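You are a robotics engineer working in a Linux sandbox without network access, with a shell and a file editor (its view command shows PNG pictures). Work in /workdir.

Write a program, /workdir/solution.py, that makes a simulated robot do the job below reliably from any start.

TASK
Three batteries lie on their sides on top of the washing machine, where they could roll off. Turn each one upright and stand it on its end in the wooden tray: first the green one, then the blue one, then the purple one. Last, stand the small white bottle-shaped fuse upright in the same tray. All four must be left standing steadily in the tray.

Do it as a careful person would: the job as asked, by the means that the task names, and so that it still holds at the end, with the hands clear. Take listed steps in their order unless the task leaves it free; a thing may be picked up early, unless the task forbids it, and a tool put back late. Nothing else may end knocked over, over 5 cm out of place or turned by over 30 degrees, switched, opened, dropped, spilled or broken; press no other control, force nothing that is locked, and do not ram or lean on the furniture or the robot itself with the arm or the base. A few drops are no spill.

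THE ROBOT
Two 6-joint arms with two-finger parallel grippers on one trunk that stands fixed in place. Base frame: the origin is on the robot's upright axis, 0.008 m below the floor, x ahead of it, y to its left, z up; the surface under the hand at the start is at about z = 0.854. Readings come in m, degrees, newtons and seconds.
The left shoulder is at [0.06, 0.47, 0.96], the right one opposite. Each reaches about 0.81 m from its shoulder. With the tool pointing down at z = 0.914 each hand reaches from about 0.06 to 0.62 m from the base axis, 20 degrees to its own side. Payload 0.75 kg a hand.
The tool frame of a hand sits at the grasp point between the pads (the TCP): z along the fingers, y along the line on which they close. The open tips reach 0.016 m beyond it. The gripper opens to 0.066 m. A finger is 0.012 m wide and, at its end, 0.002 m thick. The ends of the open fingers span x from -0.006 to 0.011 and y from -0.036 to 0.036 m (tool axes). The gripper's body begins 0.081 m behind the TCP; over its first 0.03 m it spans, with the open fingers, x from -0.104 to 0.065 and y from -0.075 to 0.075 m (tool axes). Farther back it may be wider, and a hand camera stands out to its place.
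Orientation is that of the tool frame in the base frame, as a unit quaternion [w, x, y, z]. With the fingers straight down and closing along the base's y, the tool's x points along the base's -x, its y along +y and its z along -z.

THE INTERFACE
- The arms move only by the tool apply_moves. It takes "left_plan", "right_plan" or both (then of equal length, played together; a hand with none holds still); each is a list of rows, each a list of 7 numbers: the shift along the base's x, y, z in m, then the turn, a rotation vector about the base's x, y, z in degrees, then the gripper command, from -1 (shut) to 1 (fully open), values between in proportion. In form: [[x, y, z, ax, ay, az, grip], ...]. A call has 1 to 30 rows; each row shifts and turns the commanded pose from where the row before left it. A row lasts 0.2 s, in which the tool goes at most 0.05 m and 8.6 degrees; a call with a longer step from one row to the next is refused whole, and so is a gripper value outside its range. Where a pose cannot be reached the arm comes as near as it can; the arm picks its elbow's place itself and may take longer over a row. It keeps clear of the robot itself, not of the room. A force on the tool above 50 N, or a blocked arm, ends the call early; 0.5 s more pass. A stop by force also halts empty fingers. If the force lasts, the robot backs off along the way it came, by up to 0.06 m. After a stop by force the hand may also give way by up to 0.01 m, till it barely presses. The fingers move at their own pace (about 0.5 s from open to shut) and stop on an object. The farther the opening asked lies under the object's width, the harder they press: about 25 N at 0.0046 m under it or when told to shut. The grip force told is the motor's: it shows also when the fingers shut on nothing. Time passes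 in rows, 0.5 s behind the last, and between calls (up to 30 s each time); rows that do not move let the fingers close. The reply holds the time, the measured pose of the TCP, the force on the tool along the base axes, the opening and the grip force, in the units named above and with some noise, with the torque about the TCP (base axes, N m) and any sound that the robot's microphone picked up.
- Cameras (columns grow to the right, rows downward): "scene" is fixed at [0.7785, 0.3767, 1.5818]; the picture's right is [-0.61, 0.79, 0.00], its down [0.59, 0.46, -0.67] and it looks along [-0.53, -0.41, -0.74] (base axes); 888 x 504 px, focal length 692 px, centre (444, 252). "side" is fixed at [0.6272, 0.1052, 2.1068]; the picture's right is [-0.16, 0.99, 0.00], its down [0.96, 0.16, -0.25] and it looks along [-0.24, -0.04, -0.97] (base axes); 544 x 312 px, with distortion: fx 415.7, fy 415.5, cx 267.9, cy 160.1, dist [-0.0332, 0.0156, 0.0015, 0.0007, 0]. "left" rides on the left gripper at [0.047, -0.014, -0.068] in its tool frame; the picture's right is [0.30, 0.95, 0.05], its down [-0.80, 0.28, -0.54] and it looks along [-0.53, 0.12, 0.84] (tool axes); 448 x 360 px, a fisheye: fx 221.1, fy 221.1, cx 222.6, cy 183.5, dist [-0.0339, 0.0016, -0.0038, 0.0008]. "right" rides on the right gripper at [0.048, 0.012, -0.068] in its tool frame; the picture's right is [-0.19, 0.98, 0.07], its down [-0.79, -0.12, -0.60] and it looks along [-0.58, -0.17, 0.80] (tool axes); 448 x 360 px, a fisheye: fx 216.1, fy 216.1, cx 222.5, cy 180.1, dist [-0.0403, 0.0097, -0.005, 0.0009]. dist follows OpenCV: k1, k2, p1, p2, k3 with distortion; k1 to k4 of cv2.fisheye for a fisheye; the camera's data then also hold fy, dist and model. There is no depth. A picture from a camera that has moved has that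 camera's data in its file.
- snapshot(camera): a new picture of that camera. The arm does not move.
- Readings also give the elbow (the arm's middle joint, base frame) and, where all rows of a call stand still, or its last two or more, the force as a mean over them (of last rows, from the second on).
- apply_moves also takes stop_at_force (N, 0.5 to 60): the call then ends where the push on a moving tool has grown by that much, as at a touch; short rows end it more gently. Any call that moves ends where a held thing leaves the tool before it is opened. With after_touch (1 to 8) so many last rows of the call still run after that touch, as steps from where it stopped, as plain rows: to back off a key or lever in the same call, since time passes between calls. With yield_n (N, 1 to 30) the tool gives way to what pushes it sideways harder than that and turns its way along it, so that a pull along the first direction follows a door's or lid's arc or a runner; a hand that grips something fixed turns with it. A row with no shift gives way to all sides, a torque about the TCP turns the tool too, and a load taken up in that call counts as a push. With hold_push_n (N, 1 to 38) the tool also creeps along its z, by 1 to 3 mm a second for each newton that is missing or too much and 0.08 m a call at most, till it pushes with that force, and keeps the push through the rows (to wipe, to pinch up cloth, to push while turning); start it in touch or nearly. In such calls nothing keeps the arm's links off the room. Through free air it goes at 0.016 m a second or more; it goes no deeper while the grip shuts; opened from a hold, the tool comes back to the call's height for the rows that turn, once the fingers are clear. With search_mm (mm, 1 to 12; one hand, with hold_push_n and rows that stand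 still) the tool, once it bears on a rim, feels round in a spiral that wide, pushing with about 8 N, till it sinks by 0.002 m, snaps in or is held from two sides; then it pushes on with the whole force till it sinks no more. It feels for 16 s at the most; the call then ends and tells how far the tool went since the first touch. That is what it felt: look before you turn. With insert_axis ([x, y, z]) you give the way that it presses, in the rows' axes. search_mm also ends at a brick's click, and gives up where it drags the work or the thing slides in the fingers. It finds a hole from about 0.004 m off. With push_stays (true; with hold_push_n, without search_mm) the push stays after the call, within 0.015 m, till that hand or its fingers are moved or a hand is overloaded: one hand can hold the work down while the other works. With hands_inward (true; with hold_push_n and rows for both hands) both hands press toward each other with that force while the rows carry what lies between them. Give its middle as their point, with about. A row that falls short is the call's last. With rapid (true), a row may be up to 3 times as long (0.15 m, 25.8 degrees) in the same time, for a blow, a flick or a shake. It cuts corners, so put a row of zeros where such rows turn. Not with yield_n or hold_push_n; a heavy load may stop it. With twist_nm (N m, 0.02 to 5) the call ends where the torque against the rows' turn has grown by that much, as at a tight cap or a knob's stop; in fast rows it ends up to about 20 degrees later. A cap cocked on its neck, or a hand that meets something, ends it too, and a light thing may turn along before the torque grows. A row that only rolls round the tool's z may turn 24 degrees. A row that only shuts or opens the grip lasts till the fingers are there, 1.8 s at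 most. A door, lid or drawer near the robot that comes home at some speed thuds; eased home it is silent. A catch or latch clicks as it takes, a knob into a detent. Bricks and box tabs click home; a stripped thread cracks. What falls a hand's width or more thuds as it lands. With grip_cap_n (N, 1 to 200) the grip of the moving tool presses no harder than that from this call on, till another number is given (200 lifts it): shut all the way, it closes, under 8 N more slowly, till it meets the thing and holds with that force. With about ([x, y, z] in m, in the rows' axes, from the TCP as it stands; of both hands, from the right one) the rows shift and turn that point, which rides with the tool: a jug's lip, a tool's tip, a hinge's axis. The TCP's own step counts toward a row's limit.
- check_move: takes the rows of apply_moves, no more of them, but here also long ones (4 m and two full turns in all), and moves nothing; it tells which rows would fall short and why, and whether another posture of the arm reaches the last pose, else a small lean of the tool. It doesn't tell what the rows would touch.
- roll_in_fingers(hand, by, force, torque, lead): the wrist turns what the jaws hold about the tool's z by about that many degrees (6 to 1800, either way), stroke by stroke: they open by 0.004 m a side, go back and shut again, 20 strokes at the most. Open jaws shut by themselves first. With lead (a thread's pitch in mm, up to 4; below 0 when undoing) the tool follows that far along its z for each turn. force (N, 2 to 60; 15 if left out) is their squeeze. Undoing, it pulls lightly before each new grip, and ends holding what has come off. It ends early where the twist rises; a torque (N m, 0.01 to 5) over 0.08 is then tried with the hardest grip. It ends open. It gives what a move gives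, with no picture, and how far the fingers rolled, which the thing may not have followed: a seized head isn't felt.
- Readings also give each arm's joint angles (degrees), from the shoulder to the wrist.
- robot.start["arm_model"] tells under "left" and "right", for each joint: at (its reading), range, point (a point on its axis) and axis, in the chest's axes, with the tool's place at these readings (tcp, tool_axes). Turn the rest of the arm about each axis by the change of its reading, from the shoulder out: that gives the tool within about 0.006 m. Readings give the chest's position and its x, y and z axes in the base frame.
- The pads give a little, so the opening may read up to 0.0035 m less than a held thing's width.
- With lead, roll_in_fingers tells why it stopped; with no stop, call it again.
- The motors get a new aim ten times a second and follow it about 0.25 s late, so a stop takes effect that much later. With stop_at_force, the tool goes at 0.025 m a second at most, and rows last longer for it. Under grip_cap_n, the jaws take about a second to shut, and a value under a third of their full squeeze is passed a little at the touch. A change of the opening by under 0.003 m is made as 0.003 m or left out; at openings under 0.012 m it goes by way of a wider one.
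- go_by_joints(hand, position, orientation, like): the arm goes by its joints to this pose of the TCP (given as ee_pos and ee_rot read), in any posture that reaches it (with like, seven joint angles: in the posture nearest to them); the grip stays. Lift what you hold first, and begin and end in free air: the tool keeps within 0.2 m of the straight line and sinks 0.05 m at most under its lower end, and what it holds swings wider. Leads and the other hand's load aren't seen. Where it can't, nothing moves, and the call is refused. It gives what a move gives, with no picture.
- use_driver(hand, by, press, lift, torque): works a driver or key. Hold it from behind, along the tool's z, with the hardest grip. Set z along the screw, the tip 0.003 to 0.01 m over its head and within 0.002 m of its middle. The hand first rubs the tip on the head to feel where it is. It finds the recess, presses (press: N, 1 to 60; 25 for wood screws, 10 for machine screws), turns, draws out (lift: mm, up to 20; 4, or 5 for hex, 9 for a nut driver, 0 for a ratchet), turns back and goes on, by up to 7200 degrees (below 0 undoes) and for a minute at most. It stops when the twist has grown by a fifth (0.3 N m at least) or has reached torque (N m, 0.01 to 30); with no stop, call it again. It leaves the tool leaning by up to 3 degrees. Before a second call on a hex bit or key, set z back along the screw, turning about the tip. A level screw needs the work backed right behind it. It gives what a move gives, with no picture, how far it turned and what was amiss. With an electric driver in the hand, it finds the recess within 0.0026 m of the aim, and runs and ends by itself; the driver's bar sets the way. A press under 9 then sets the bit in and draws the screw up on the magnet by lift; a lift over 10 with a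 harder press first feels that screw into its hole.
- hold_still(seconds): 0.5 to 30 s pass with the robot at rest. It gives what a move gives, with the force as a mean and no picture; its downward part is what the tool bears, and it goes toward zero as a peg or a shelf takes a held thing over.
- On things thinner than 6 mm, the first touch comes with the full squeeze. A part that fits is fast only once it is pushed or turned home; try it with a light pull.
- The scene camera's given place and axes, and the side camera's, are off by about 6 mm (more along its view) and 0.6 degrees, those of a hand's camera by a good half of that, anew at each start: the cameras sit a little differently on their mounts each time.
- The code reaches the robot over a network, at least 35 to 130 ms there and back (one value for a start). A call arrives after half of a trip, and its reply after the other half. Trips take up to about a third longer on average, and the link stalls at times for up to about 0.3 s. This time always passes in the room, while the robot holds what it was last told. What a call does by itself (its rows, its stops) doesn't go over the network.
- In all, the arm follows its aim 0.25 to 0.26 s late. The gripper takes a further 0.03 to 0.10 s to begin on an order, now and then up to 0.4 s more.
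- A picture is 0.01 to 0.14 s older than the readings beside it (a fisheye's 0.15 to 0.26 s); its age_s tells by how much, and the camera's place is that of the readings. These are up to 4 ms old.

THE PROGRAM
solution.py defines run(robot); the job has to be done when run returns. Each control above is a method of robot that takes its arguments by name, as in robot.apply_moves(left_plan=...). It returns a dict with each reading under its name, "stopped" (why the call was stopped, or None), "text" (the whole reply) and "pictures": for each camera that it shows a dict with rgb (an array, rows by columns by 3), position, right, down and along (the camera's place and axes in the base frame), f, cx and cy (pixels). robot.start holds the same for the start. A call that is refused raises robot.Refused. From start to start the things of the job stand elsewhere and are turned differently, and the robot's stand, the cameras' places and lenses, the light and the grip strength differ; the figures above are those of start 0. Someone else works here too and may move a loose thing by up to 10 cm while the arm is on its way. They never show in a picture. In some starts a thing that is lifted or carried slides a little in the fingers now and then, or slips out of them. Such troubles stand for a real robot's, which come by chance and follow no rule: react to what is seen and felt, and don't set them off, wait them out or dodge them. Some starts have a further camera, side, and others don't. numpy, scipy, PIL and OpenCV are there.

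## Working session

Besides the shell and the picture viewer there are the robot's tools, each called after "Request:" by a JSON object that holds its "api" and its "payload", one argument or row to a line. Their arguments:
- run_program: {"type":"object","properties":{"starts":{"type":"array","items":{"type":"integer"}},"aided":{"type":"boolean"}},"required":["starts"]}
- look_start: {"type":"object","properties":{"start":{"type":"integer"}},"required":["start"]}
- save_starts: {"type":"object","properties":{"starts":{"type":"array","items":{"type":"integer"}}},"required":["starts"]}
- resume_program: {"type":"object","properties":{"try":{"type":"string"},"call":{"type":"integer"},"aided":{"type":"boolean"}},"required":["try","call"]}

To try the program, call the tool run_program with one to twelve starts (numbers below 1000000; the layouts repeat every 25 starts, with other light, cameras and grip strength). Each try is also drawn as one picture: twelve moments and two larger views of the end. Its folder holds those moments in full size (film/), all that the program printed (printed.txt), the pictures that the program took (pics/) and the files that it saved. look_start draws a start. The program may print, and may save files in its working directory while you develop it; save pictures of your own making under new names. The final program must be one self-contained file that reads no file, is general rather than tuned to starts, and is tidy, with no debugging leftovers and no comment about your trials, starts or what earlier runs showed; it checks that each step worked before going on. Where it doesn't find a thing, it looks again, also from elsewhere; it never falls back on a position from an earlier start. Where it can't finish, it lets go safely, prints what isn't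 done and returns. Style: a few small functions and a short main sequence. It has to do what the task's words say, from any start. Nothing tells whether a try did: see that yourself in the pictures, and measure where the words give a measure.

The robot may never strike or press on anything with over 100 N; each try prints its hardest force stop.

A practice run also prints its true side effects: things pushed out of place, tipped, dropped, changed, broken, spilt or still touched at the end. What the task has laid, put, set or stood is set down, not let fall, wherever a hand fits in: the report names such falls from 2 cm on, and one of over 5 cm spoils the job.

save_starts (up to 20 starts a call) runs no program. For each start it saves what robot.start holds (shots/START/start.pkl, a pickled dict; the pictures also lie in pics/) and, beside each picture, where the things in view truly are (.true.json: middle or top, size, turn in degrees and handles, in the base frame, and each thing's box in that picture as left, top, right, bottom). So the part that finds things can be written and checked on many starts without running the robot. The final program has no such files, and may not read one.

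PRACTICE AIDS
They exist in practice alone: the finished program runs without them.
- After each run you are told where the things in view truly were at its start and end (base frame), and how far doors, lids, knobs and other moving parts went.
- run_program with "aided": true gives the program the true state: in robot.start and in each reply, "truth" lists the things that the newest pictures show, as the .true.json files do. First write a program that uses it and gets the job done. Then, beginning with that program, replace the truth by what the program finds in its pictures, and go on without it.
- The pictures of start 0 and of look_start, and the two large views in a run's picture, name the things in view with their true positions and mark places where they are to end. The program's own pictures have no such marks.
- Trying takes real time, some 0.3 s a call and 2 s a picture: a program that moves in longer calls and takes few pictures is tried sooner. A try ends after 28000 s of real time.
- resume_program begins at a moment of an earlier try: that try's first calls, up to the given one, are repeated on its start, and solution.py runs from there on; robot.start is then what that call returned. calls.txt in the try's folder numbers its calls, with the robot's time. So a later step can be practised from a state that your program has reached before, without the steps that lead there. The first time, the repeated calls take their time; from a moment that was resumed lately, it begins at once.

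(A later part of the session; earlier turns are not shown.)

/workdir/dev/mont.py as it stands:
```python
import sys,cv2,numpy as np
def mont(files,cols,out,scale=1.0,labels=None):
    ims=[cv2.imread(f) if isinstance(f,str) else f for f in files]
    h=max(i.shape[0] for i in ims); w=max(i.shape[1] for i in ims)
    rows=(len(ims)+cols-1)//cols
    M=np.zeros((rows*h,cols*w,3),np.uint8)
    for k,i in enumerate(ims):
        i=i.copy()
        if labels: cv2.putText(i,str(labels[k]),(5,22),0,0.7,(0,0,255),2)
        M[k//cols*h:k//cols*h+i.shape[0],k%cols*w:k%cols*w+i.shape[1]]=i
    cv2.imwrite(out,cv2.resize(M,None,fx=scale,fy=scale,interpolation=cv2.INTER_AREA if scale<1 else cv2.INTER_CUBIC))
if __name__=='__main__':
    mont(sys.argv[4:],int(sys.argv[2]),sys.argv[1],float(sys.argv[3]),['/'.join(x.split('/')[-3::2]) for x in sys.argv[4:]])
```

View /workdir/pics/a.png

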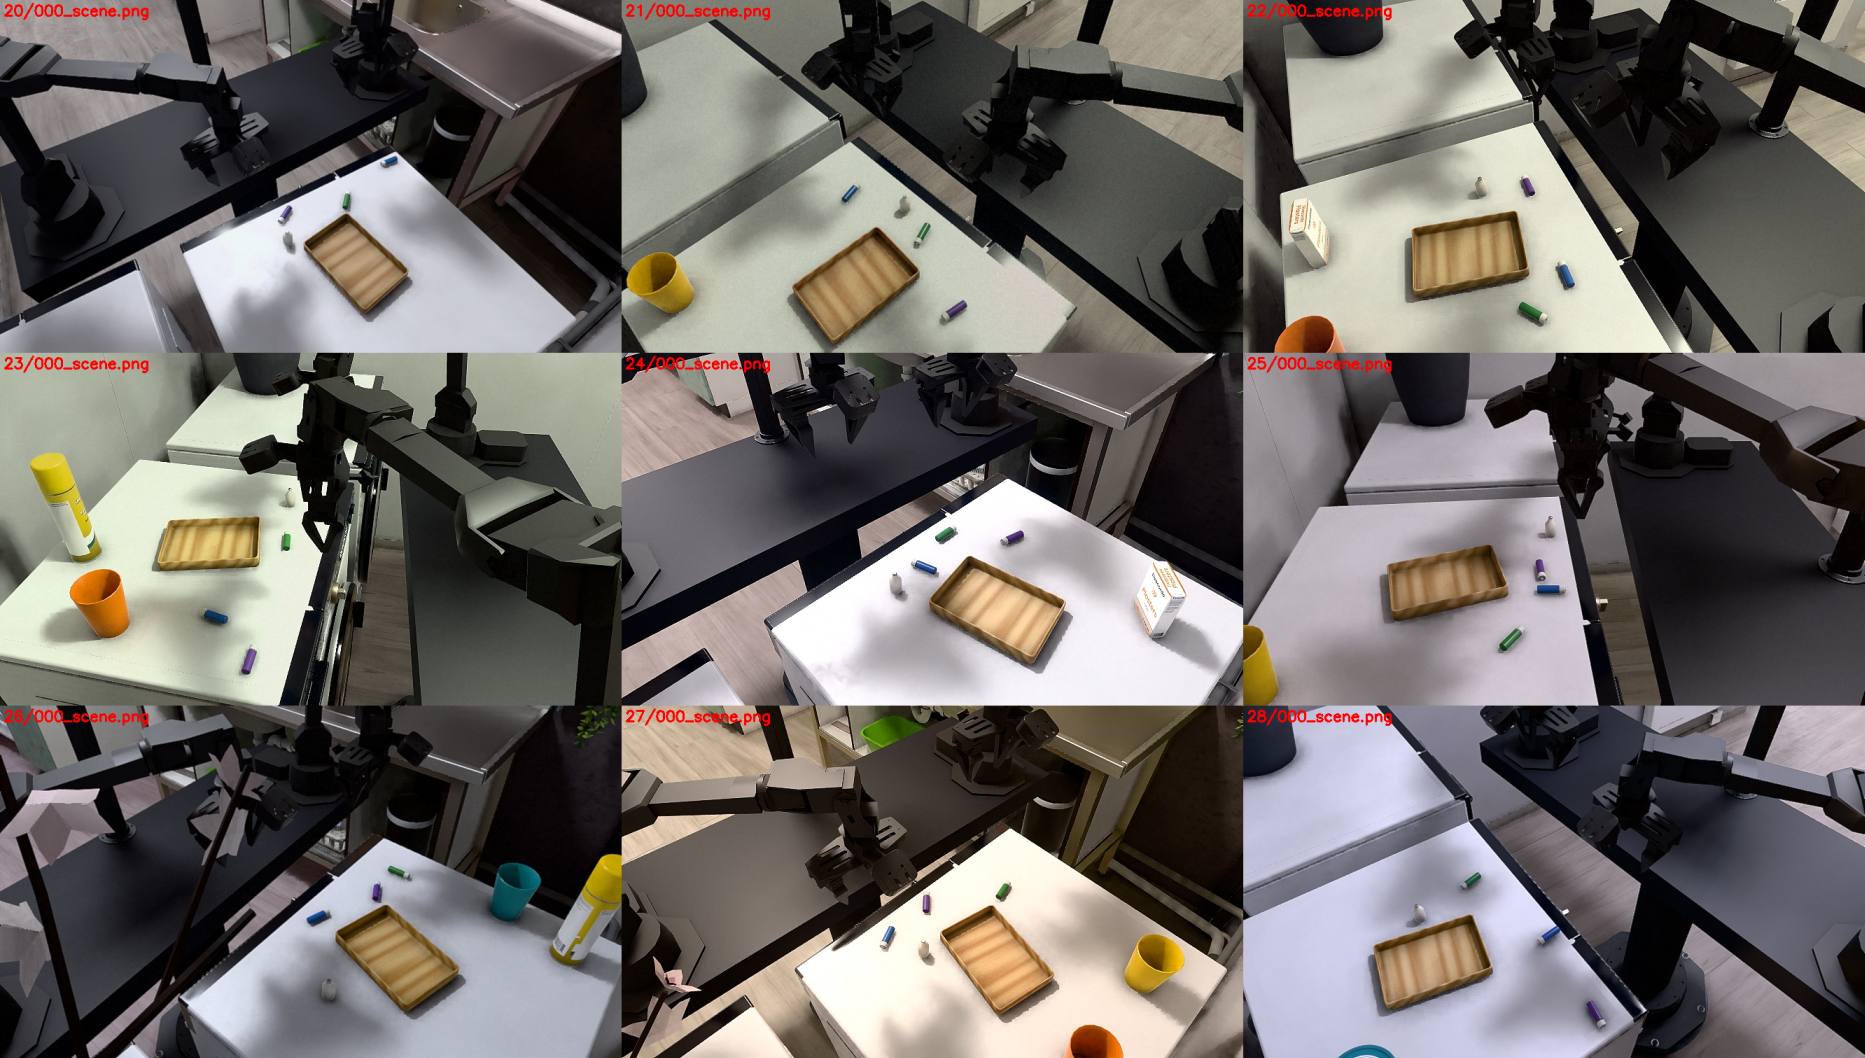

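View /workdir/pics/b.png

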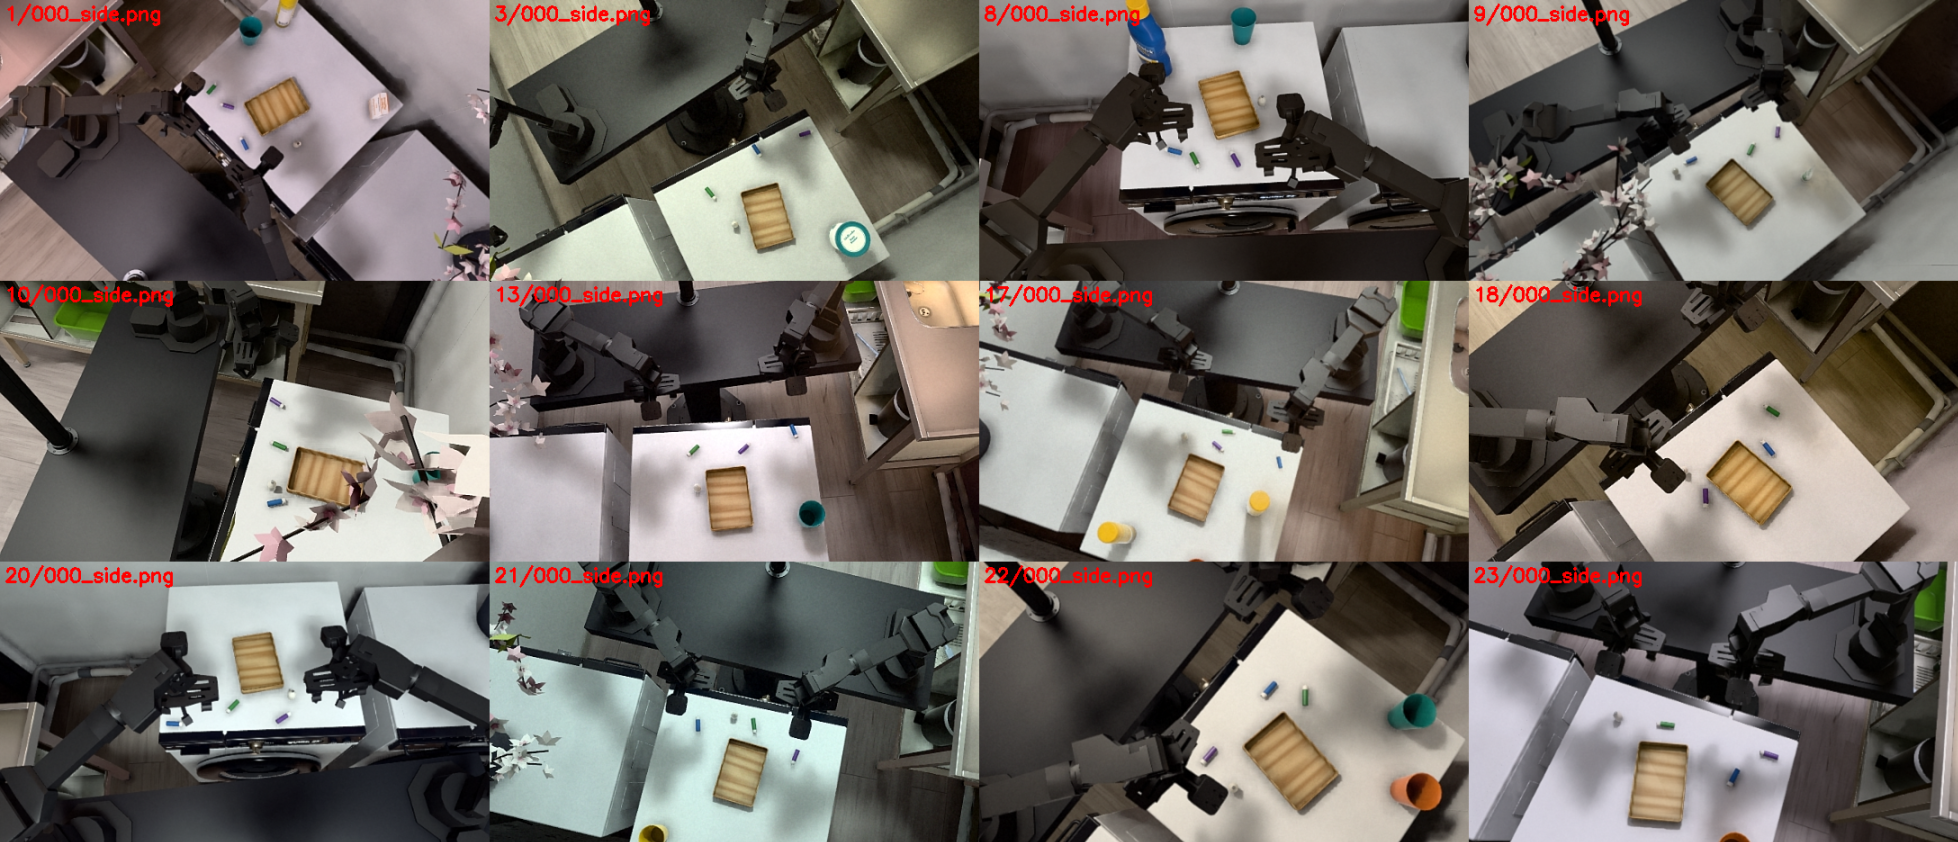

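```bash
cd /workdir; cat > dev/kin.py <<'E'
import numpy as np, pickle
from scipy.spatial.transform import Rotation as Rot
SIDE={'left':-1,'right':1}
T=np.array([[0,0,1.],[0,1,0],[-1,0,0]])
DOWN=np.diag([-1.,1,-1])
UP,FORE,HAND,BEND=0.3059,0.3,0.1997,11.3
def rot(v): return Rot.from_rotvec(v,degrees=True).as_matrix()
def rv(R): return Rot.from_matrix(R).as_rotvec(degrees=True)
def shoulder(h): return np.array([0.06,-0.47*SIDE[h],0.96])
def fk(h,q):
    s=SIDE[h]
    A=rot([0,0,s*q[0]]); B=A@rot([0,q[1]+q[2]-90,0])
    R=B@rot([s*q[3],0,0])@rot([0,q[4],0])@rot([s*q[5],0,0])@T
    e=shoulder(h)+UP*(A@rot([0,q[1]+BEND,0]))[:,2]
    return e+FORE*B[:,0]+HAND*R[:,2],R
def ik(h,p,R):
    s=SIDE[h]; w=p-HAND*R[:,2]-shoulder(h); d=np.linalg.norm(w)
    if d>UP+FORE-0.002: return None
    q1=np.degrees(np.arctan2(w[1],w[0])); el=np.degrees(np.arcsin(w[2]/d))
    a=np.degrees(np.arccos((UP**2+d*d-FORE**2)/(2*UP*d))); b=np.degrees(np.arccos((FORE**2+d*d-UP**2)/(2*FORE*d)))
    q2=90-el-a-BEND; pitch=b-el
    M=(rot([0,0,q1])@rot([0,pitch,0])).T@R@T.T
    return np.array([s*q1,q2,pitch+90-q2,s*np.degrees(np.arctan2(M[1,0],-M[2,0])),np.degrees(np.arccos(M[0,0])),s*np.degrees(np.arctan2(M[0,1],M[0,2]))])
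def pose(r,h):
    q=r[h+'_ee_rot']; return np.array(r[h+'_ee_pos']),Rot.from_quat([q[1],q[2],q[3],q[0]]).as_matrix()
def joints(r,h): return np.delete(np.array(r[h+'_joint angles']),2)
def ori(yaw,tilt):
    return rot([0,0,yaw])@rot([0,-tilt,0])@DOWN
E
python3 - <<'E'
import sys; sys.path.insert(0,'/workdir/dev')
from kin import *
np.set_printoptions(precision=4,suppress=True,linewidth=200)
for i in range(12):
    s=pickle.load(open(f'/workdir/shots/{i}/start.pkl','rb'))
    for h in SIDE:
        p,R=pose(s,h); q=joints(s,h); p2,R2=fk(h,q); c=s['pictures'][h]
        print(i,h[0],p2-p,np.abs(ik(h,p,R)-q).max().round(2),'cam',R.T@(c['position']-p),R.T@c['along'],c['f'],s[h+'_finger_gap'])
E
cp dev/kin.py solution.py; cat >> solution.py <<'E'

LOG=[]
class Arm:
    def __init__(s,robot,h):
        s.robot,s.h=robot,h; s.r=robot.start; s.p,s.R=pose(s.r,h); s.g=1
    def call(s,rows,**k):
        for i in range(0,len(rows),30):
            s.r=s.robot.apply_moves(**{s.h+'_plan':rows[i:i+30]},**k)
        p,R=pose(s.r,s.h)
        LOG.append(('move',s.h,s.p.copy(),s.R.copy(),{k:v for k,v in s.r.items() if k!='pictures'}))
        print(s.h,s.r['time'],len(rows),'err',np.round((p-s.p)*1000,1),np.round(rv(R@s.R.T),1),s.r[s.h+'_wrist_force'],s.r[s.h+'_finger_gap'],s.r['stopped'],list(s.r.get('pictures',{})))
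    def go(s,p,R):
        p=np.array(p,float); q0,q1=ik(s.h,s.p,s.R),ik(s.h,p,R)
        if q1 is None or abs(q1[5])>170 or not 15<q1[4]<122: print('skip',p); return False
        n=int(max(np.linalg.norm(p-s.p)/0.03,np.abs(q1-q0).sum()/9,1))+1
        while True:
            Rs=[fk(s.h,q0+(q1-q0)*k/n)[1] for k in range(n+1)]
            st=[rv(b@a.T) for a,b in zip(Rs,Rs[1:])]
            if max(map(np.linalg.norm,st))<8: break
            n+=1
        rows=[[*map(float,(p-s.p)/n),*map(float,v),s.g] for v in st]+[[0]*6+[s.g]]*2
        s.p,s.R=p,R; s.call(rows); return True
    def grip(s,g):
        s.g=g; s.call([[0]*6+[g]]*3)
    def snap(s,cam):
        r=s.robot.snapshot(camera=cam); LOG.append(('snap',s.h,s.p.copy(),s.R.copy(),r)); return r
def run(robot):
    LOG.append(('start',None,None,None,robot.start))
    A={h:Arm(robot,h) for h in SIDE}
    park=lambda h:A[h].go([0.22,-0.27*SIDE[h],1.06],ori(50*SIDE[h],0))
    try:
        for h in SIDE: park(h)
        print(A['left'].r['text'])
        print(A['left'].snap('scene')['text']); A['left'].snap('side')
        for h in SIDE:
            a=A[h]; s=SIDE[h]; rad=48*s
            c=np.array([0.40,0.05-0.06*s,0.97])
            for k,(dp,yaw,tilt) in enumerate([((0,0,0),0,0),((0,0,0),60,0),((0,0,0),140,0),((0,0,0),-60,0),((0,0,0),-140,0),
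                    ((0.03,0,0),-140,-35),((0.03,0,0),-90,-35),((0,0,0),-90,40),((0.03,0,0),-45,45),((0.03,0,0),0,45),((0.1,0.04*s,-0.03),0,50),((0.13,0.08*s,-0.03),0,50),((0.03,0,0),45,45),
                    ((0,0,0),90,40),((0,0,0),90,-35),((0.03,0,0),140,-35),((0.11,0.04*s,-0.02),150,-45),((-0.06,-0.08*s,0.05),0,0),((0,0,0.08),0,-15),((0,0,0),0,0)]):
                if a.go(c+dp,ori(rad+yaw,tilt)):
                    a.snap(h)
                    if k in(0,1,3,9,10,16): a.snap('scene')
            for g in(0.5,0,-0.3,-0.6,-1,1):
                a.grip(g); a.snap(h)
            for d in([0.002,0,0],)*3+([-0.002,0,0],)*4+([0,0,-0.002],)*4+([0,0,0.002],)*4:
                a.go(a.p+d,a.R)
            park(h)
    finally:
        pickle.dump(LOG,open('log.pkl','wb'))
E
```

```text
0 l [-0.0002 -0.0007  0.    ] 0.17 cam [ 0.0462 -0.0139 -0.0677] [-0.5275  0.1206  0.8409] 221.1 0.0661
0 r [-0.0004  0.0005 -0.0003] 0.12 cam [ 0.0479  0.0136 -0.0676] [-0.5788 -0.1722  0.7972] 216.1 0.0661
1 l [ 0.0005 -0.0004  0.0003] 0.26 cam [ 0.0485 -0.0191 -0.0706] [-0.621   0.1127  0.7757] 222.7 0.0661
1 r [ 0.0003  0.0003 -0.0003] 0.09 cam [ 0.0506  0.0131 -0.0693] [-0.5464 -0.1343  0.8266] 213.3 0.0661
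2 l [-0.0001 -0.0003  0.    ] 0.1 cam [ 0.0503 -0.0073 -0.0675] [-0.6199  0.0953  0.7789] 227.8 0.066
2 r [ 0.0002 -0.     -0.0004] 0.06 cam [ 0.0484  0.0098 -0.0712] [-0.6064 -0.1953  0.7708] 201.0 0.066
3 l [ 0.0005 -0.     -0.0007] 0.12 cam [ 0.0526 -0.015  -0.0685] [-0.5465  0.1976  0.8138] 219.6 0.0661
3 r [ 0.0007 -0.      0.0002] 0.21 cam [ 0.0516  0.0159 -0.0683] [-0.5644 -0.097   0.8198] 221.2 0.0661
4 l [ 0.0003  0.     -0.0002] 0.06 cam [ 0.054  -0.0201 -0.0735] [-0.5285  0.1293  0.8391] 223.9 0.0661
4 r [ 0.0002  0.0001 -0.0002] 0.15 cam [ 0.0491  0.0186 -0.0722] [-0.595  -0.1315  0.7929] 224.8 0.0661
5 l [ 0.0003 -0.0008  0.0001] 0.19 cam [ 0.0461 -0.0137 -0.0681] [-0.5891  0.1169  0.7997] 212.5 0.0661
5 r [ 0.0001  0.0004 -0.    ] 0.2 cam [ 0.0533  0.0217 -0.0739] [-0.548  -0.1168  0.8282] 215.3 0.0661
6 l [ 0.0004 -0.0006  0.    ] 0.21 cam [ 0.0452 -0.0114 -0.068 ] [-0.6097  0.2142  0.7632] 226.0 0.066
6 r [0.0002 0.0001 0.0001] 0.05 cam [ 0.0476  0.0155 -0.0709] [-0.5646 -0.1839  0.8047] 201.7 0.066
7 l [-0.0005 -0.0002 -0.0001] 0.14 cam [ 0.0543 -0.0076 -0.0682] [-0.5677  0.12    0.8145] 204.9 0.066
7 r [ 0.0004  0.0001 -0.0003] 0.15 cam [ 0.0473  0.0097 -0.0688] [-0.5386 -0.1168  0.8344] 215.3 0.066
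8 l [ 0.0002 -0.0002  0.0001] 0.11 cam [ 0.0469 -0.0113 -0.0722] [-0.5505  0.1478  0.8216] 223.6 0.066
8 r [ 0.      0.0002 -0.0002] 0.12 cam [ 0.0517  0.0112 -0.0694] [-0.5028 -0.1485  0.8516] 210.8 0.066
9 l [ 0.0006 -0.      0.0006] 0.21 cam [ 0.0465 -0.0118 -0.0691] [-0.5674  0.1282  0.8134] 205.1 0.0661
9 r [ 0.      0.0005 -0.0001] 0.09 cam [ 0.0522  0.0091 -0.0698] [-0.5866 -0.1972  0.7855] 197.3 0.0661
10 l [ 0.0003 -0.0005  0.0005] 0.15 cam [ 0.0457 -0.0131 -0.0709] [-0.5133  0.2089  0.8324] 224.8 0.0659
10 r [ 0.0004  0.0003 -0.0001] 0.17 cam [ 0.0453  0.0154 -0.0702] [-0.5734 -0.203   0.7937] 203.4 0.0659
11 l [ 0.0005 -0.0005  0.0003] 0.12 cam [ 0.0524 -0.0093 -0.071 ] [-0.5855  0.1348  0.7995] 206.9 0.066
11 r [ 0.0002  0.0003 -0.0002] 0.23 cam [ 0.0465  0.0138 -0.0714] [-0.6433 -0.1494  0.7509] 227.7 0.066
```

Request:
{"api": "run_program", "payload": {
  "starts": [0],
  "aided": true
}}

```text
start 0: the program ran to its end; ended at 194 s after 125 calls; force stops 0; side effects: none; picture: runs/003_start0/film.png
truly, at the start (base frame, m): rechargeable cell middle [0.406, 0.194, 0.861], turned -34.0 degrees; peg tray top [0.528, 0.064, 0.858], turned -71.0 degrees; rechargeable cell middle [0.346, 0.083, 0.861], turned -90.0 degrees; rechargeable cell middle [0.366, 0.03, 0.861], turned -173.0 degrees; bottle fuse middle [0.347, -0.089, 0.875], turned 13.0 degrees; washing machine power button middle [0.288, -0.167, 0.808], slid to -0.0 (shut 0.0, open 0.003); washing machine start button middle [0.291, -0.207, 0.808], slid to -0.0 (shut 0.0, open 0.003); washing machine program dial middle [0.263, 0.064, 0.805], turned to -24.0 degrees (shut -120.0, open 120.0); soap drawer middle [0.35, 0.253, 0.786], slid to 0.0 (shut 0.0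, open 0.19); peg tray middle [0.528, 0.064, 0.866], turned -71.0 degrees; dryer water tank middle [0.451, -0.444, 0.797], turned -85.0 degrees
truly, at the end (base frame, m): rechargeable cell middle [0.406, 0.194, 0.861], turned -34.0 degrees; peg tray top [0.528, 0.064, 0.858], turned -71.0 degrees; rechargeable cell middle [0.346, 0.083, 0.861], turned -90.0 degrees; rechargeable cell middle [0.366, 0.03, 0.861], turned -173.0 degrees; bottle fuse middle [0.347, -0.089, 0.875], turned 13.0 degrees; washing machine start button middle [0.291, -0.207, 0.808], slid to -0.0 (shut 0.0, open 0.003); washing machine power button middle [0.288, -0.167, 0.808], slid to -0.0 (shut 0.0, open 0.003); washing machine program dial middle [0.263, 0.064, 0.805], turned to -24.0 degrees (shut -120.0, open 120.0); dryer water tank middle [0.451, -0.444, 0.797], turned -85.0 degrees; peg tray middle [0.528, 0.064, 0.866], turned -71.0 degrees
truly, parts that move: washing machine power button slides from 0 (shut) to 3 (open) mm: -0 at the start, -0 to -0 on the way, -0 at the end; washing machine start button slides from 0 (shut) to 3 (open) mm: -0 at the start, -0 to -0 on the way, -0 at the end; washing machine program dial turns from -120 (shut) to 120 (open) degrees: -24 at the start, -24 to -24 on the way, -24 at the end; soap drawer slides from 0 (shut) to 190 (open) mm: 0 at the start, 0 to 0 on the way, 0 at the end
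 err [ 0.5 -1.8 -2. ] [0.1 0.5 0.9] [-17.7, -21.4, -1.8] 0.0661 None []
right 142.0 24 err [  1.2   1.1 -18. ] [-1.4  2.8  0.4] [16.7, 15.7, -2.4] 0.0661 None []
right 146.1 17 err [ 3.4 -1.1  2. ] [-0.8  1.5  0.2] [-17.6, -15.4, -3.0] 0.0661 None []
skip [ 0.4  -0.01  0.97]
right 151.7 25 err [  1.7  -0.6 -19.3] [-3.5  2.5 -1.2] [13.6, 23.3, 0.3] 0.0661 None []
right 154.2 9 err [-1.2 -1.3  0.2] [-1.8  1.7 -0.8] [-15.3, -20.7, -1.6] 0.0661 None []
right 160.9 30 err [  1.3   3.8 -11. ] [-0.9  1.5  0.2] [9.8, 14.8, 1.3] 0.0661 None []
skip [ 0.4  -0.01  1.05]
skip [ 0.4  -0.01  0.97]
right 162.4 3 err [  0.7   2.4 -10.9] [-0.9  2.   0.2] [4.1, 6.1, -4.7] 0.0501 None []
right 163.9 3 err [  0.6   2.2 -10.9] [-1.   2.   0.2] [4.5, 6.1, -4.2] 0.033 None []
right 165.3 3 err [  0.6   2.2 -10.9] [-1.   2.   0.2] [7.1, 11.4, -1.7] 0.023 None []
right 166.8 3 err [  0.7   2.1 -10.9] [-1.   1.9  0.2] [7.9, 11.1, -0.4] 0.0129 None []
right 168.2 3 err [  0.7   2.1 -10.9] [-1.   1.9  0.2] [8.3, 11.4, -0.3] 0.0 None []
right 169.9 3 err [  0.8   2.1 -10.9] [-1.   1.9  0.2] [8.2, 11.4, -1.0] 0.0661 None []
right 171.3 4 err [ -1.    2.1 -10. ] [-1.   1.9  0.2] [-3.0, -3.7, -7.9] 0.0661 None []
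right 172.7 4 err [-1.2  1.2 -8.7] [-0.8  1.8  0.2] [-3.4, -3.2, -7.5] 0.0661 None []
right 174.1 4 err [-1.6  1.2 -7.4] [-0.6  1.7  0.2] [-4.5, -4.5, -8.0] 0.0661 None []
right 175.5 4 err [ 0.4  1.2 -7.4] [-0.6  1.7  0.2] [-0.7, -1.6, -5.6] 0.0661 None []
right 176.9 4 err [ 2.4  1.2 -7.4] [-0.6  1.7  0.2] [5.2, 6.5, -1.2] 0.0661 None []
right 178.2 4 err [ 2.7  1.2 -9. ] [-0.9  1.8  0.3] [12.9, 17.0, 4.9] 0.0661 None []
right 179.6 4 err [  3.    0.7 -11. ] [-1.3  2.1  0.3] [16.0, 18.4, 5.0] 0.0661 None []
right 181.0 4 err [  2.3   1.7 -10.4] [-1.1  2.   0.3] [13.6, 18.0, 5.6] 0.0661 None []
right 182.4 4 err [  2.    1.4 -10.7] [-1.3  2.1  0.3] [15.0, 19.0, 4.5] 0.0661 None []
right 183.8 4 err [  1.8   1.2 -11.1] [-1.3  2.1  0.3] [15.0, 18.6, 5.4] 0.0661 None []
right 185.2 4 err [  1.5   1.5 -11.2] [-1.3  2.1  0.3] [14.7, 18.7, 5.2] 0.0661 None []
right 186.5 4 err [  1.5   1.5 -13.1] [-1.3  2.1  0.3] [1.1, 1.5, -6.3] 0.0661 None []
right 187.9 4 err [  1.4   1.3 -13.4] [-1.3  2.1  0.3] [0.3, -0.5, -8.2] 0.0661 None []
right 189.3 4 err [  0.8   1.5 -14.2] [-1.3  2.2  0.3] [4.6, 4.2, -5.6] 0.0661 None []
right 190.7 4 err [  0.6   1.5 -13.5] [-1.3  2.2  0.3] [0.7, -0.1, -8.0] 0.0661 None []
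right 193.8 13 err [2.2 3.  3.7] [ 0.4  1.1 -0.2] [7.0, 10.7, 4.0] 0.0661 None []
```

```bash
cd /workdir; ls runs/003_start0 runs/003_start0/pics | head -30; head -95 runs/003_start0/printed.txt | cut -c1-140; head -8 runs/003_start0/calls.txt | cut -c1-200
cat > dev/e1.py <<'E'
import sys; sys.path.insert(0,'/workdir/dev')
from kin import *
from mont import mont
L=pickle.load(open('runs/003_start0/log.pkl','rb'))
S=[e for e in L if e[0]=='snap']
print(S[3][4].keys())
ims=[e[4]['pictures']['left']['rgb'][...,::-1] for e in S if 'left' in e[4]['pictures']]
mont(ims,5,'pics/a.png',0.85,list(range(len(ims))))
ims=[e[4]['pictures']['scene']['rgb'][...,::-1] for e in S if 'scene' in e[4]['pictures']]
mont(ims[:9],3,'pics/b.png',0.7,list(range(len(ims))))
E
python3 dev/e1.py
```

```text
runs/003_start0:
calls.txt
film
film.png
log.pkl
pics
printed.txt
solution.py

runs/003_start0/pics:
000_left.json
000_left.png
000_right.json
000_right.png
000_scene.json
000_scene.png
000_side.json
000_side.png
004_scene.json
004_scene.png
005_side.json
005_side.png
007_left.json
007_left.png
008_scene.json
008_scene.png
010_left.json
010_left.png
011_scene.json
011_scene.png
left 3.4 14 err [ 2.6 -2.2  2.7] [-0.   1.   0.1] [8.6, -9.4, 4.6] 0.0661 None []
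right 7.8 19 err [1.4 3.6 2.8] [ 0.2  1.1 -0.1] [8.1, 9.8, 3.9] 0.0661 None []
time: 3.4
left_ee_pos: [0.2226, 0.2678, 1.0627]
left_ee_rot: [-0.008, 0.422, 0.907, -0.004]
left_wrist_force: [8.6, -9.4, 4.6]
left_mean force: [8.75, -9.64, 4.77]
left_moment: [-0.31, -0.23, -0.04]
left_finger_gap: 0.0661
left_gripper_force: 0.2
left_joint angles: [50.6, -18.4, 0.0, 108.7, 0.8, 90.4, 0.6]
left_elbow: [0.0361, 0.4998, 1.263]
right_ee_pos: [0.3385, -0.1043, 1.0461]
right_ee_rot: [-0.005, 0.0, 1.0, -0.004]
right_wrist_force: [4.1, 5.4, 5.1]
right_mean force: [3.27, 5.26, 4.07]
right_moment: [-0.42, 0.18, 0.02]
right_finger_gap: 0.0661
right_gripper_force: 0.1
right_joint angles: [52.7, 21.1, 0.0, 63.7, 0.2, 96.0, 52.6]
right_elbow: [0.1589, -0.3399, 1.218]
left joints allow a turn about the tool's z of: [170.0, -170.0]
chest position: [-0.0002, -0.0001, 0.9599]
chest axes: [[1.0, 0.0, 0.0], [0.0, 1.0, 0.0], [0.0, 0.0, 1.0]]
taken
left 11.3 14 err [-2.3  2.3  0.6] [-0.2  0.7 -0.2] [-15.6, 15.2, -6.6] 0.0661 None []
left 14.1 10 err [-0.8  2.6  0.7] [ 0.1  0.  -0.2] [-1.4, 2.7, 1.7] 0.0661 None []
left 17.4 13 err [-1.5  3.2  0.2] [ 1.5 -0.1 -0.2] [-15.9, 16.7, -6.2] 0.0661 None []
left 23.7 28 err [-1.2  2.7  0.7] [0.1 1.5 0.2] [-9.2, 9.7, -2.3] 0.0661 None []
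left 27.0 13 err [-1.1  2.4  0.6] [1.7 1.3 0.4] [-4.8, 5.9, 0.1] 0.0661 None []
left 31.1 17 err [ -0.7   1.8 -14.6] [2.7 2.3 0.8] [13.1, -16.5, -0.3] 0.0661 None []
left 35.1 17 err [-1.2  3.2  0.3] [0.5 1.8 0.3] [-12.8, 21.0, -3.9] 0.0661 None []
left 39.4 18 err [ -0.3   1.9 -15.9] [ 1.9  3.1 -0.6] [22.1, -14.9, 0.3] 0.0661 None []
left 43.0 15 err [ -0.1   2.8 -14.3] [ 0.8  2.5 -0.6] [17.9, -8.2, -0.7] 0.0661 None []
left 48.3 23 err [ -0.3   2.5 -13.2] [ 0.7  1.9 -0.5] [13.9, -10.7, -1.6] 0.0661 None []
skip [0.5  0.07 0.94]
left 50.9 9 err [-4.7  1.9 -3. ] [ 0.   1.  -0.5] [-15.4, 12.3, 2.3] 0.0661 None []
left 57.6 30 err [  0.1   1.8 -13.1] [ 1.2  0.8 -0.7] [11.0, -14.2, -3.0] 0.0661 None []
left 61.6 17 err [-2.   4.7  1.8] [ 1.1 -0.4 -0.6] [-9.5, 19.3, -2.4] 0.0661 None []
left 65.9 18 err [ -1.8   2.6 -15.2] [1.7 1.1 0.4] [21.0, -14.3, 0.8] 0.0661 None []
left 69.6 15 err [ -0.9   2.4 -14. ] [2.2 1.5 0.2] [16.8, -10.7, -1.1] 0.0661 None []
left 71.8 8 err [-6.6  3.3 -2. ] [1.9 0.8 0.1] [-16.3, 10.8, 0.8] 0.0661 None []
left 78.6 30 err [-0.2  1.  -5.4] [0.1 1.7 0.5] [12.2, -10.5, 0.6] 0.0661 None []
skip [0.4  0.11 1.05]
left 80.8 8 err [-3.4  5.2  1.4] [-0.6  0.9  0.4] [-14.6, 16.7, -6.2] 0.0661 None []
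left 82.2 3 err [-3.1  5.6  1.4] [-0.4  0.7  0.4] [-14.6, 14.1, -5.4] 0.0501 None []
left 83.9 3 err [-3.1  5.6  1.4] [-0.4  0.7  0.4] [-13.6, 15.8, -6.5] 0.033 None []
left 85.3 3 err [-3.1  5.6  1.4] [-0.4  0.7  0.4] [-13.9, 15.3, -5.5] 0.023 None []
left 86.8 3 err [-3.1  5.6  1.4] [-0.4  0.7  0.4] [-14.4, 15.5, -5.0] 0.0129 None []
left 88.2 3 err [-3.1  5.6  1.4] [-0.4  0.7  0.4] [-14.3, 15.4, -5.4] 0.0 None []
left 89.9 3 err [-3.1  5.5  1.4] [-0.4  0.7  0.4] [-14.0, 15.5, -5.6] 0.0658 None []
left 91.3 4 err [-4.5  4.8  1.7] [-0.4  0.7  0.4] [-15.7, 15.9, -5.2] 0.0658 None []
left 92.7 4 err [-4.5  4.4  1.5] [-0.4  0.7  0.4] [-15.2, 15.6, -5.9] 0.0658 None []
left 94.1 4 err [-4.   4.4  2.1] [-0.5  0.6  0.4] [-16.5, 16.2, -6.1] 0.0658 None []
left 95.5 4 err [-2.   4.4  2.1] [-0.5  0.6  0.4] [-1.2, 1.5, 3.0] 0.0658 None []
left 96.9 4 err [-0.7  4.5  1.4] [-0.4  0.7  0.4] [6.7, -6.7, 5.9] 0.0658 None []
left 98.3 4 err [-0.3  4.1 -0.5] [-0.2  0.9  0.2] [8.3, -8.1, 5.5] 0.0658 None []
left 99.7 4 err [-0.8  3.3 -2.3] [-0.   1.   0.2] [10.8, -10.0, 5.9] 0.0658 None []
left 101.0 4 err [-1.4  3.6 -2.6] [0.  1.1 0.2] [11.3, -10.9, 5.8] 0.0658 None []
left 102.4 4 err [-1.2  3.6 -1.6] [0.  1.1 0.2] [10.0, -8.4, 5.5] 0.0658 None []
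left 103.8 4 err [-1.8  3.2 -1.8] [0.  1.1 0.2] [10.0, -9.2, 4.7] 0.0658 None []
left 105.2 4 err [-2.   3.4 -2.6] [0.  1.1 0.2] [10.1, -10.3, 4.5] 0.0658 None []
left 106.5 4 err [-2.   3.5 -4.6] [0.  1.1 0.2] [3.5, -3.2, -1.6] 0.0658 None []
left 107.9 4 err [-2.7  4.3 -6.5] [0.2 1.3 0.2] [-9.7, 9.7, -6.3] 0.0658 None []
left 109.3 4 err [-3.   4.6 -8.5] [0.4 1.3 0.2] [-4.7, 4.5, -6.5] 0.0658 None []
left 110.7 4 err [-3.1  4.8 -8.4] [0.4 1.5 0.2] [-8.4, 8.3, -6.7] 0.0658 None []
left 114.1 14 err [ 1.  -0.9  3.5] [-0.   1.   0.2] [8.4, -10.3, 4.4] 0.0658 None []
skip [ 0.4  -0.01  0.97]
skip [ 0.4  -0.01  0.97]
skip [ 0.4  -0.01  0.97]
skip [ 0.4  -0.01  0.97]
skip [ 0.4  -0.01  0.97]
right 122.0 34 err [-4.2 -2.2  0.7] [-1.9 -0.1 -0.1] [-12.8, -12.4, -1.9] 0.0661 None []
skip [ 0.43 -0.01  0.97]
skip [ 0.4  -0.01  0.97]
right 126.5 19 err [  0.2  -1.8 -15. ] [-1.2  0.8  0.2] [8.5, 17.1, 0.0] 0.0661 None []
right 131.8 23 err [ -0.6  -0.3 -18.1] [-1.2  1.9  0.7] [11.3, 15.8, -1.0] 0.0661 None []
right 134.2 8 err [-4.7 -1.4 -0.8] [-0.1  0.9  1. ] [-12.9, -12.5, 1.8] 0.0661 None []
right 136.5 8 err [ 0.5 -1.8 -2. ] [0.1 0.5 0.9] [-17.7, -21.4, -1.8] 0.0661 None []
right 142.0 24 err [  1.2   1.1 -18. ] [-1.4  2.8  0.4] [16.7, 15.7, -2.4] 0.0661 None []
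right 146.1 17 err [ 3.4 -1.1  2. ] [-0.8  1.5  0.2] [-17.6, -15.4, -3.0] 0.0661 None []
skip [ 0.4  -0.01  0.97]
right 151.7 25 err [  1.7  -0.6 -19.3] [-3.5  2.5 -1.2] [13.6, 23.3, 0.3] 0.0661 None []
right 154.2 9 err [-1.2 -1.3  0.2] [-1.8  1.7 -0.8] [-15.3, -20.7, -1.6] 0.0661 None []
right 160.9 30 err [  1.3   3.8 -11. ] [-0.9  1.5  0.2] [9.8, 14.8, 1.3] 0.0661 None []
skip [ 0.4  -0.01  1.05]
skip [ 0.4  -0.01  0.97]
right 162.4 3 err [  0.7   2.4 -10.9] [-0.9  2.   0.2] [4.1, 6.1, -4.7] 0.0501 None []
right 163.9 3 err [  0.6   2.2 -10.9] [-1.   2.   0.2] [4.5, 6.1, -4.2] 0.033 None []
right 165.3 3 err [  0.6   2.2 -10.9] [-1.   2.   0.2] [7.1, 11.4, -1.7] 0.023 None []
right 166.8 3 err [  0.7   2.1 -10.9] [-1.   1.9  0.2] [7.9, 11.1, -0.4] 0.0129 None []
right 168.2 3 err [  0.7   2.1 -10.9] [-1.   1.9  0.2] [8.3, 11.4, -0.3] 0.0 None []
right 169.9 3 err [  0.8   2.1 -10.9] [-1.   1.9  0.2] [8.2, 11.4, -1.0] 0.0661 None []
right 171.3 4 err [ -1.    2.1 -10. ] [-1.   1.9  0.2] [-3.0, -3.7, -7.9] 0.0661 None []
right 172.7 4 err [-1.2  1.2 -8.7] [-0.8  1.8  0.2] [-3.4, -3.2, -7.5] 0.0661 None []
1 3.4 s apply_moves
2 7.8 s apply_moves
3 7.8 s snapshot
4 7.9 s snapshot
5 11.3 s apply_moves
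6 11.4 s snapshot
7 11.4 s snapshot
8 14.1 s apply_moves
dict_keys(['stopped', 'text', 'taken', 'truth', 'pictures'])
```

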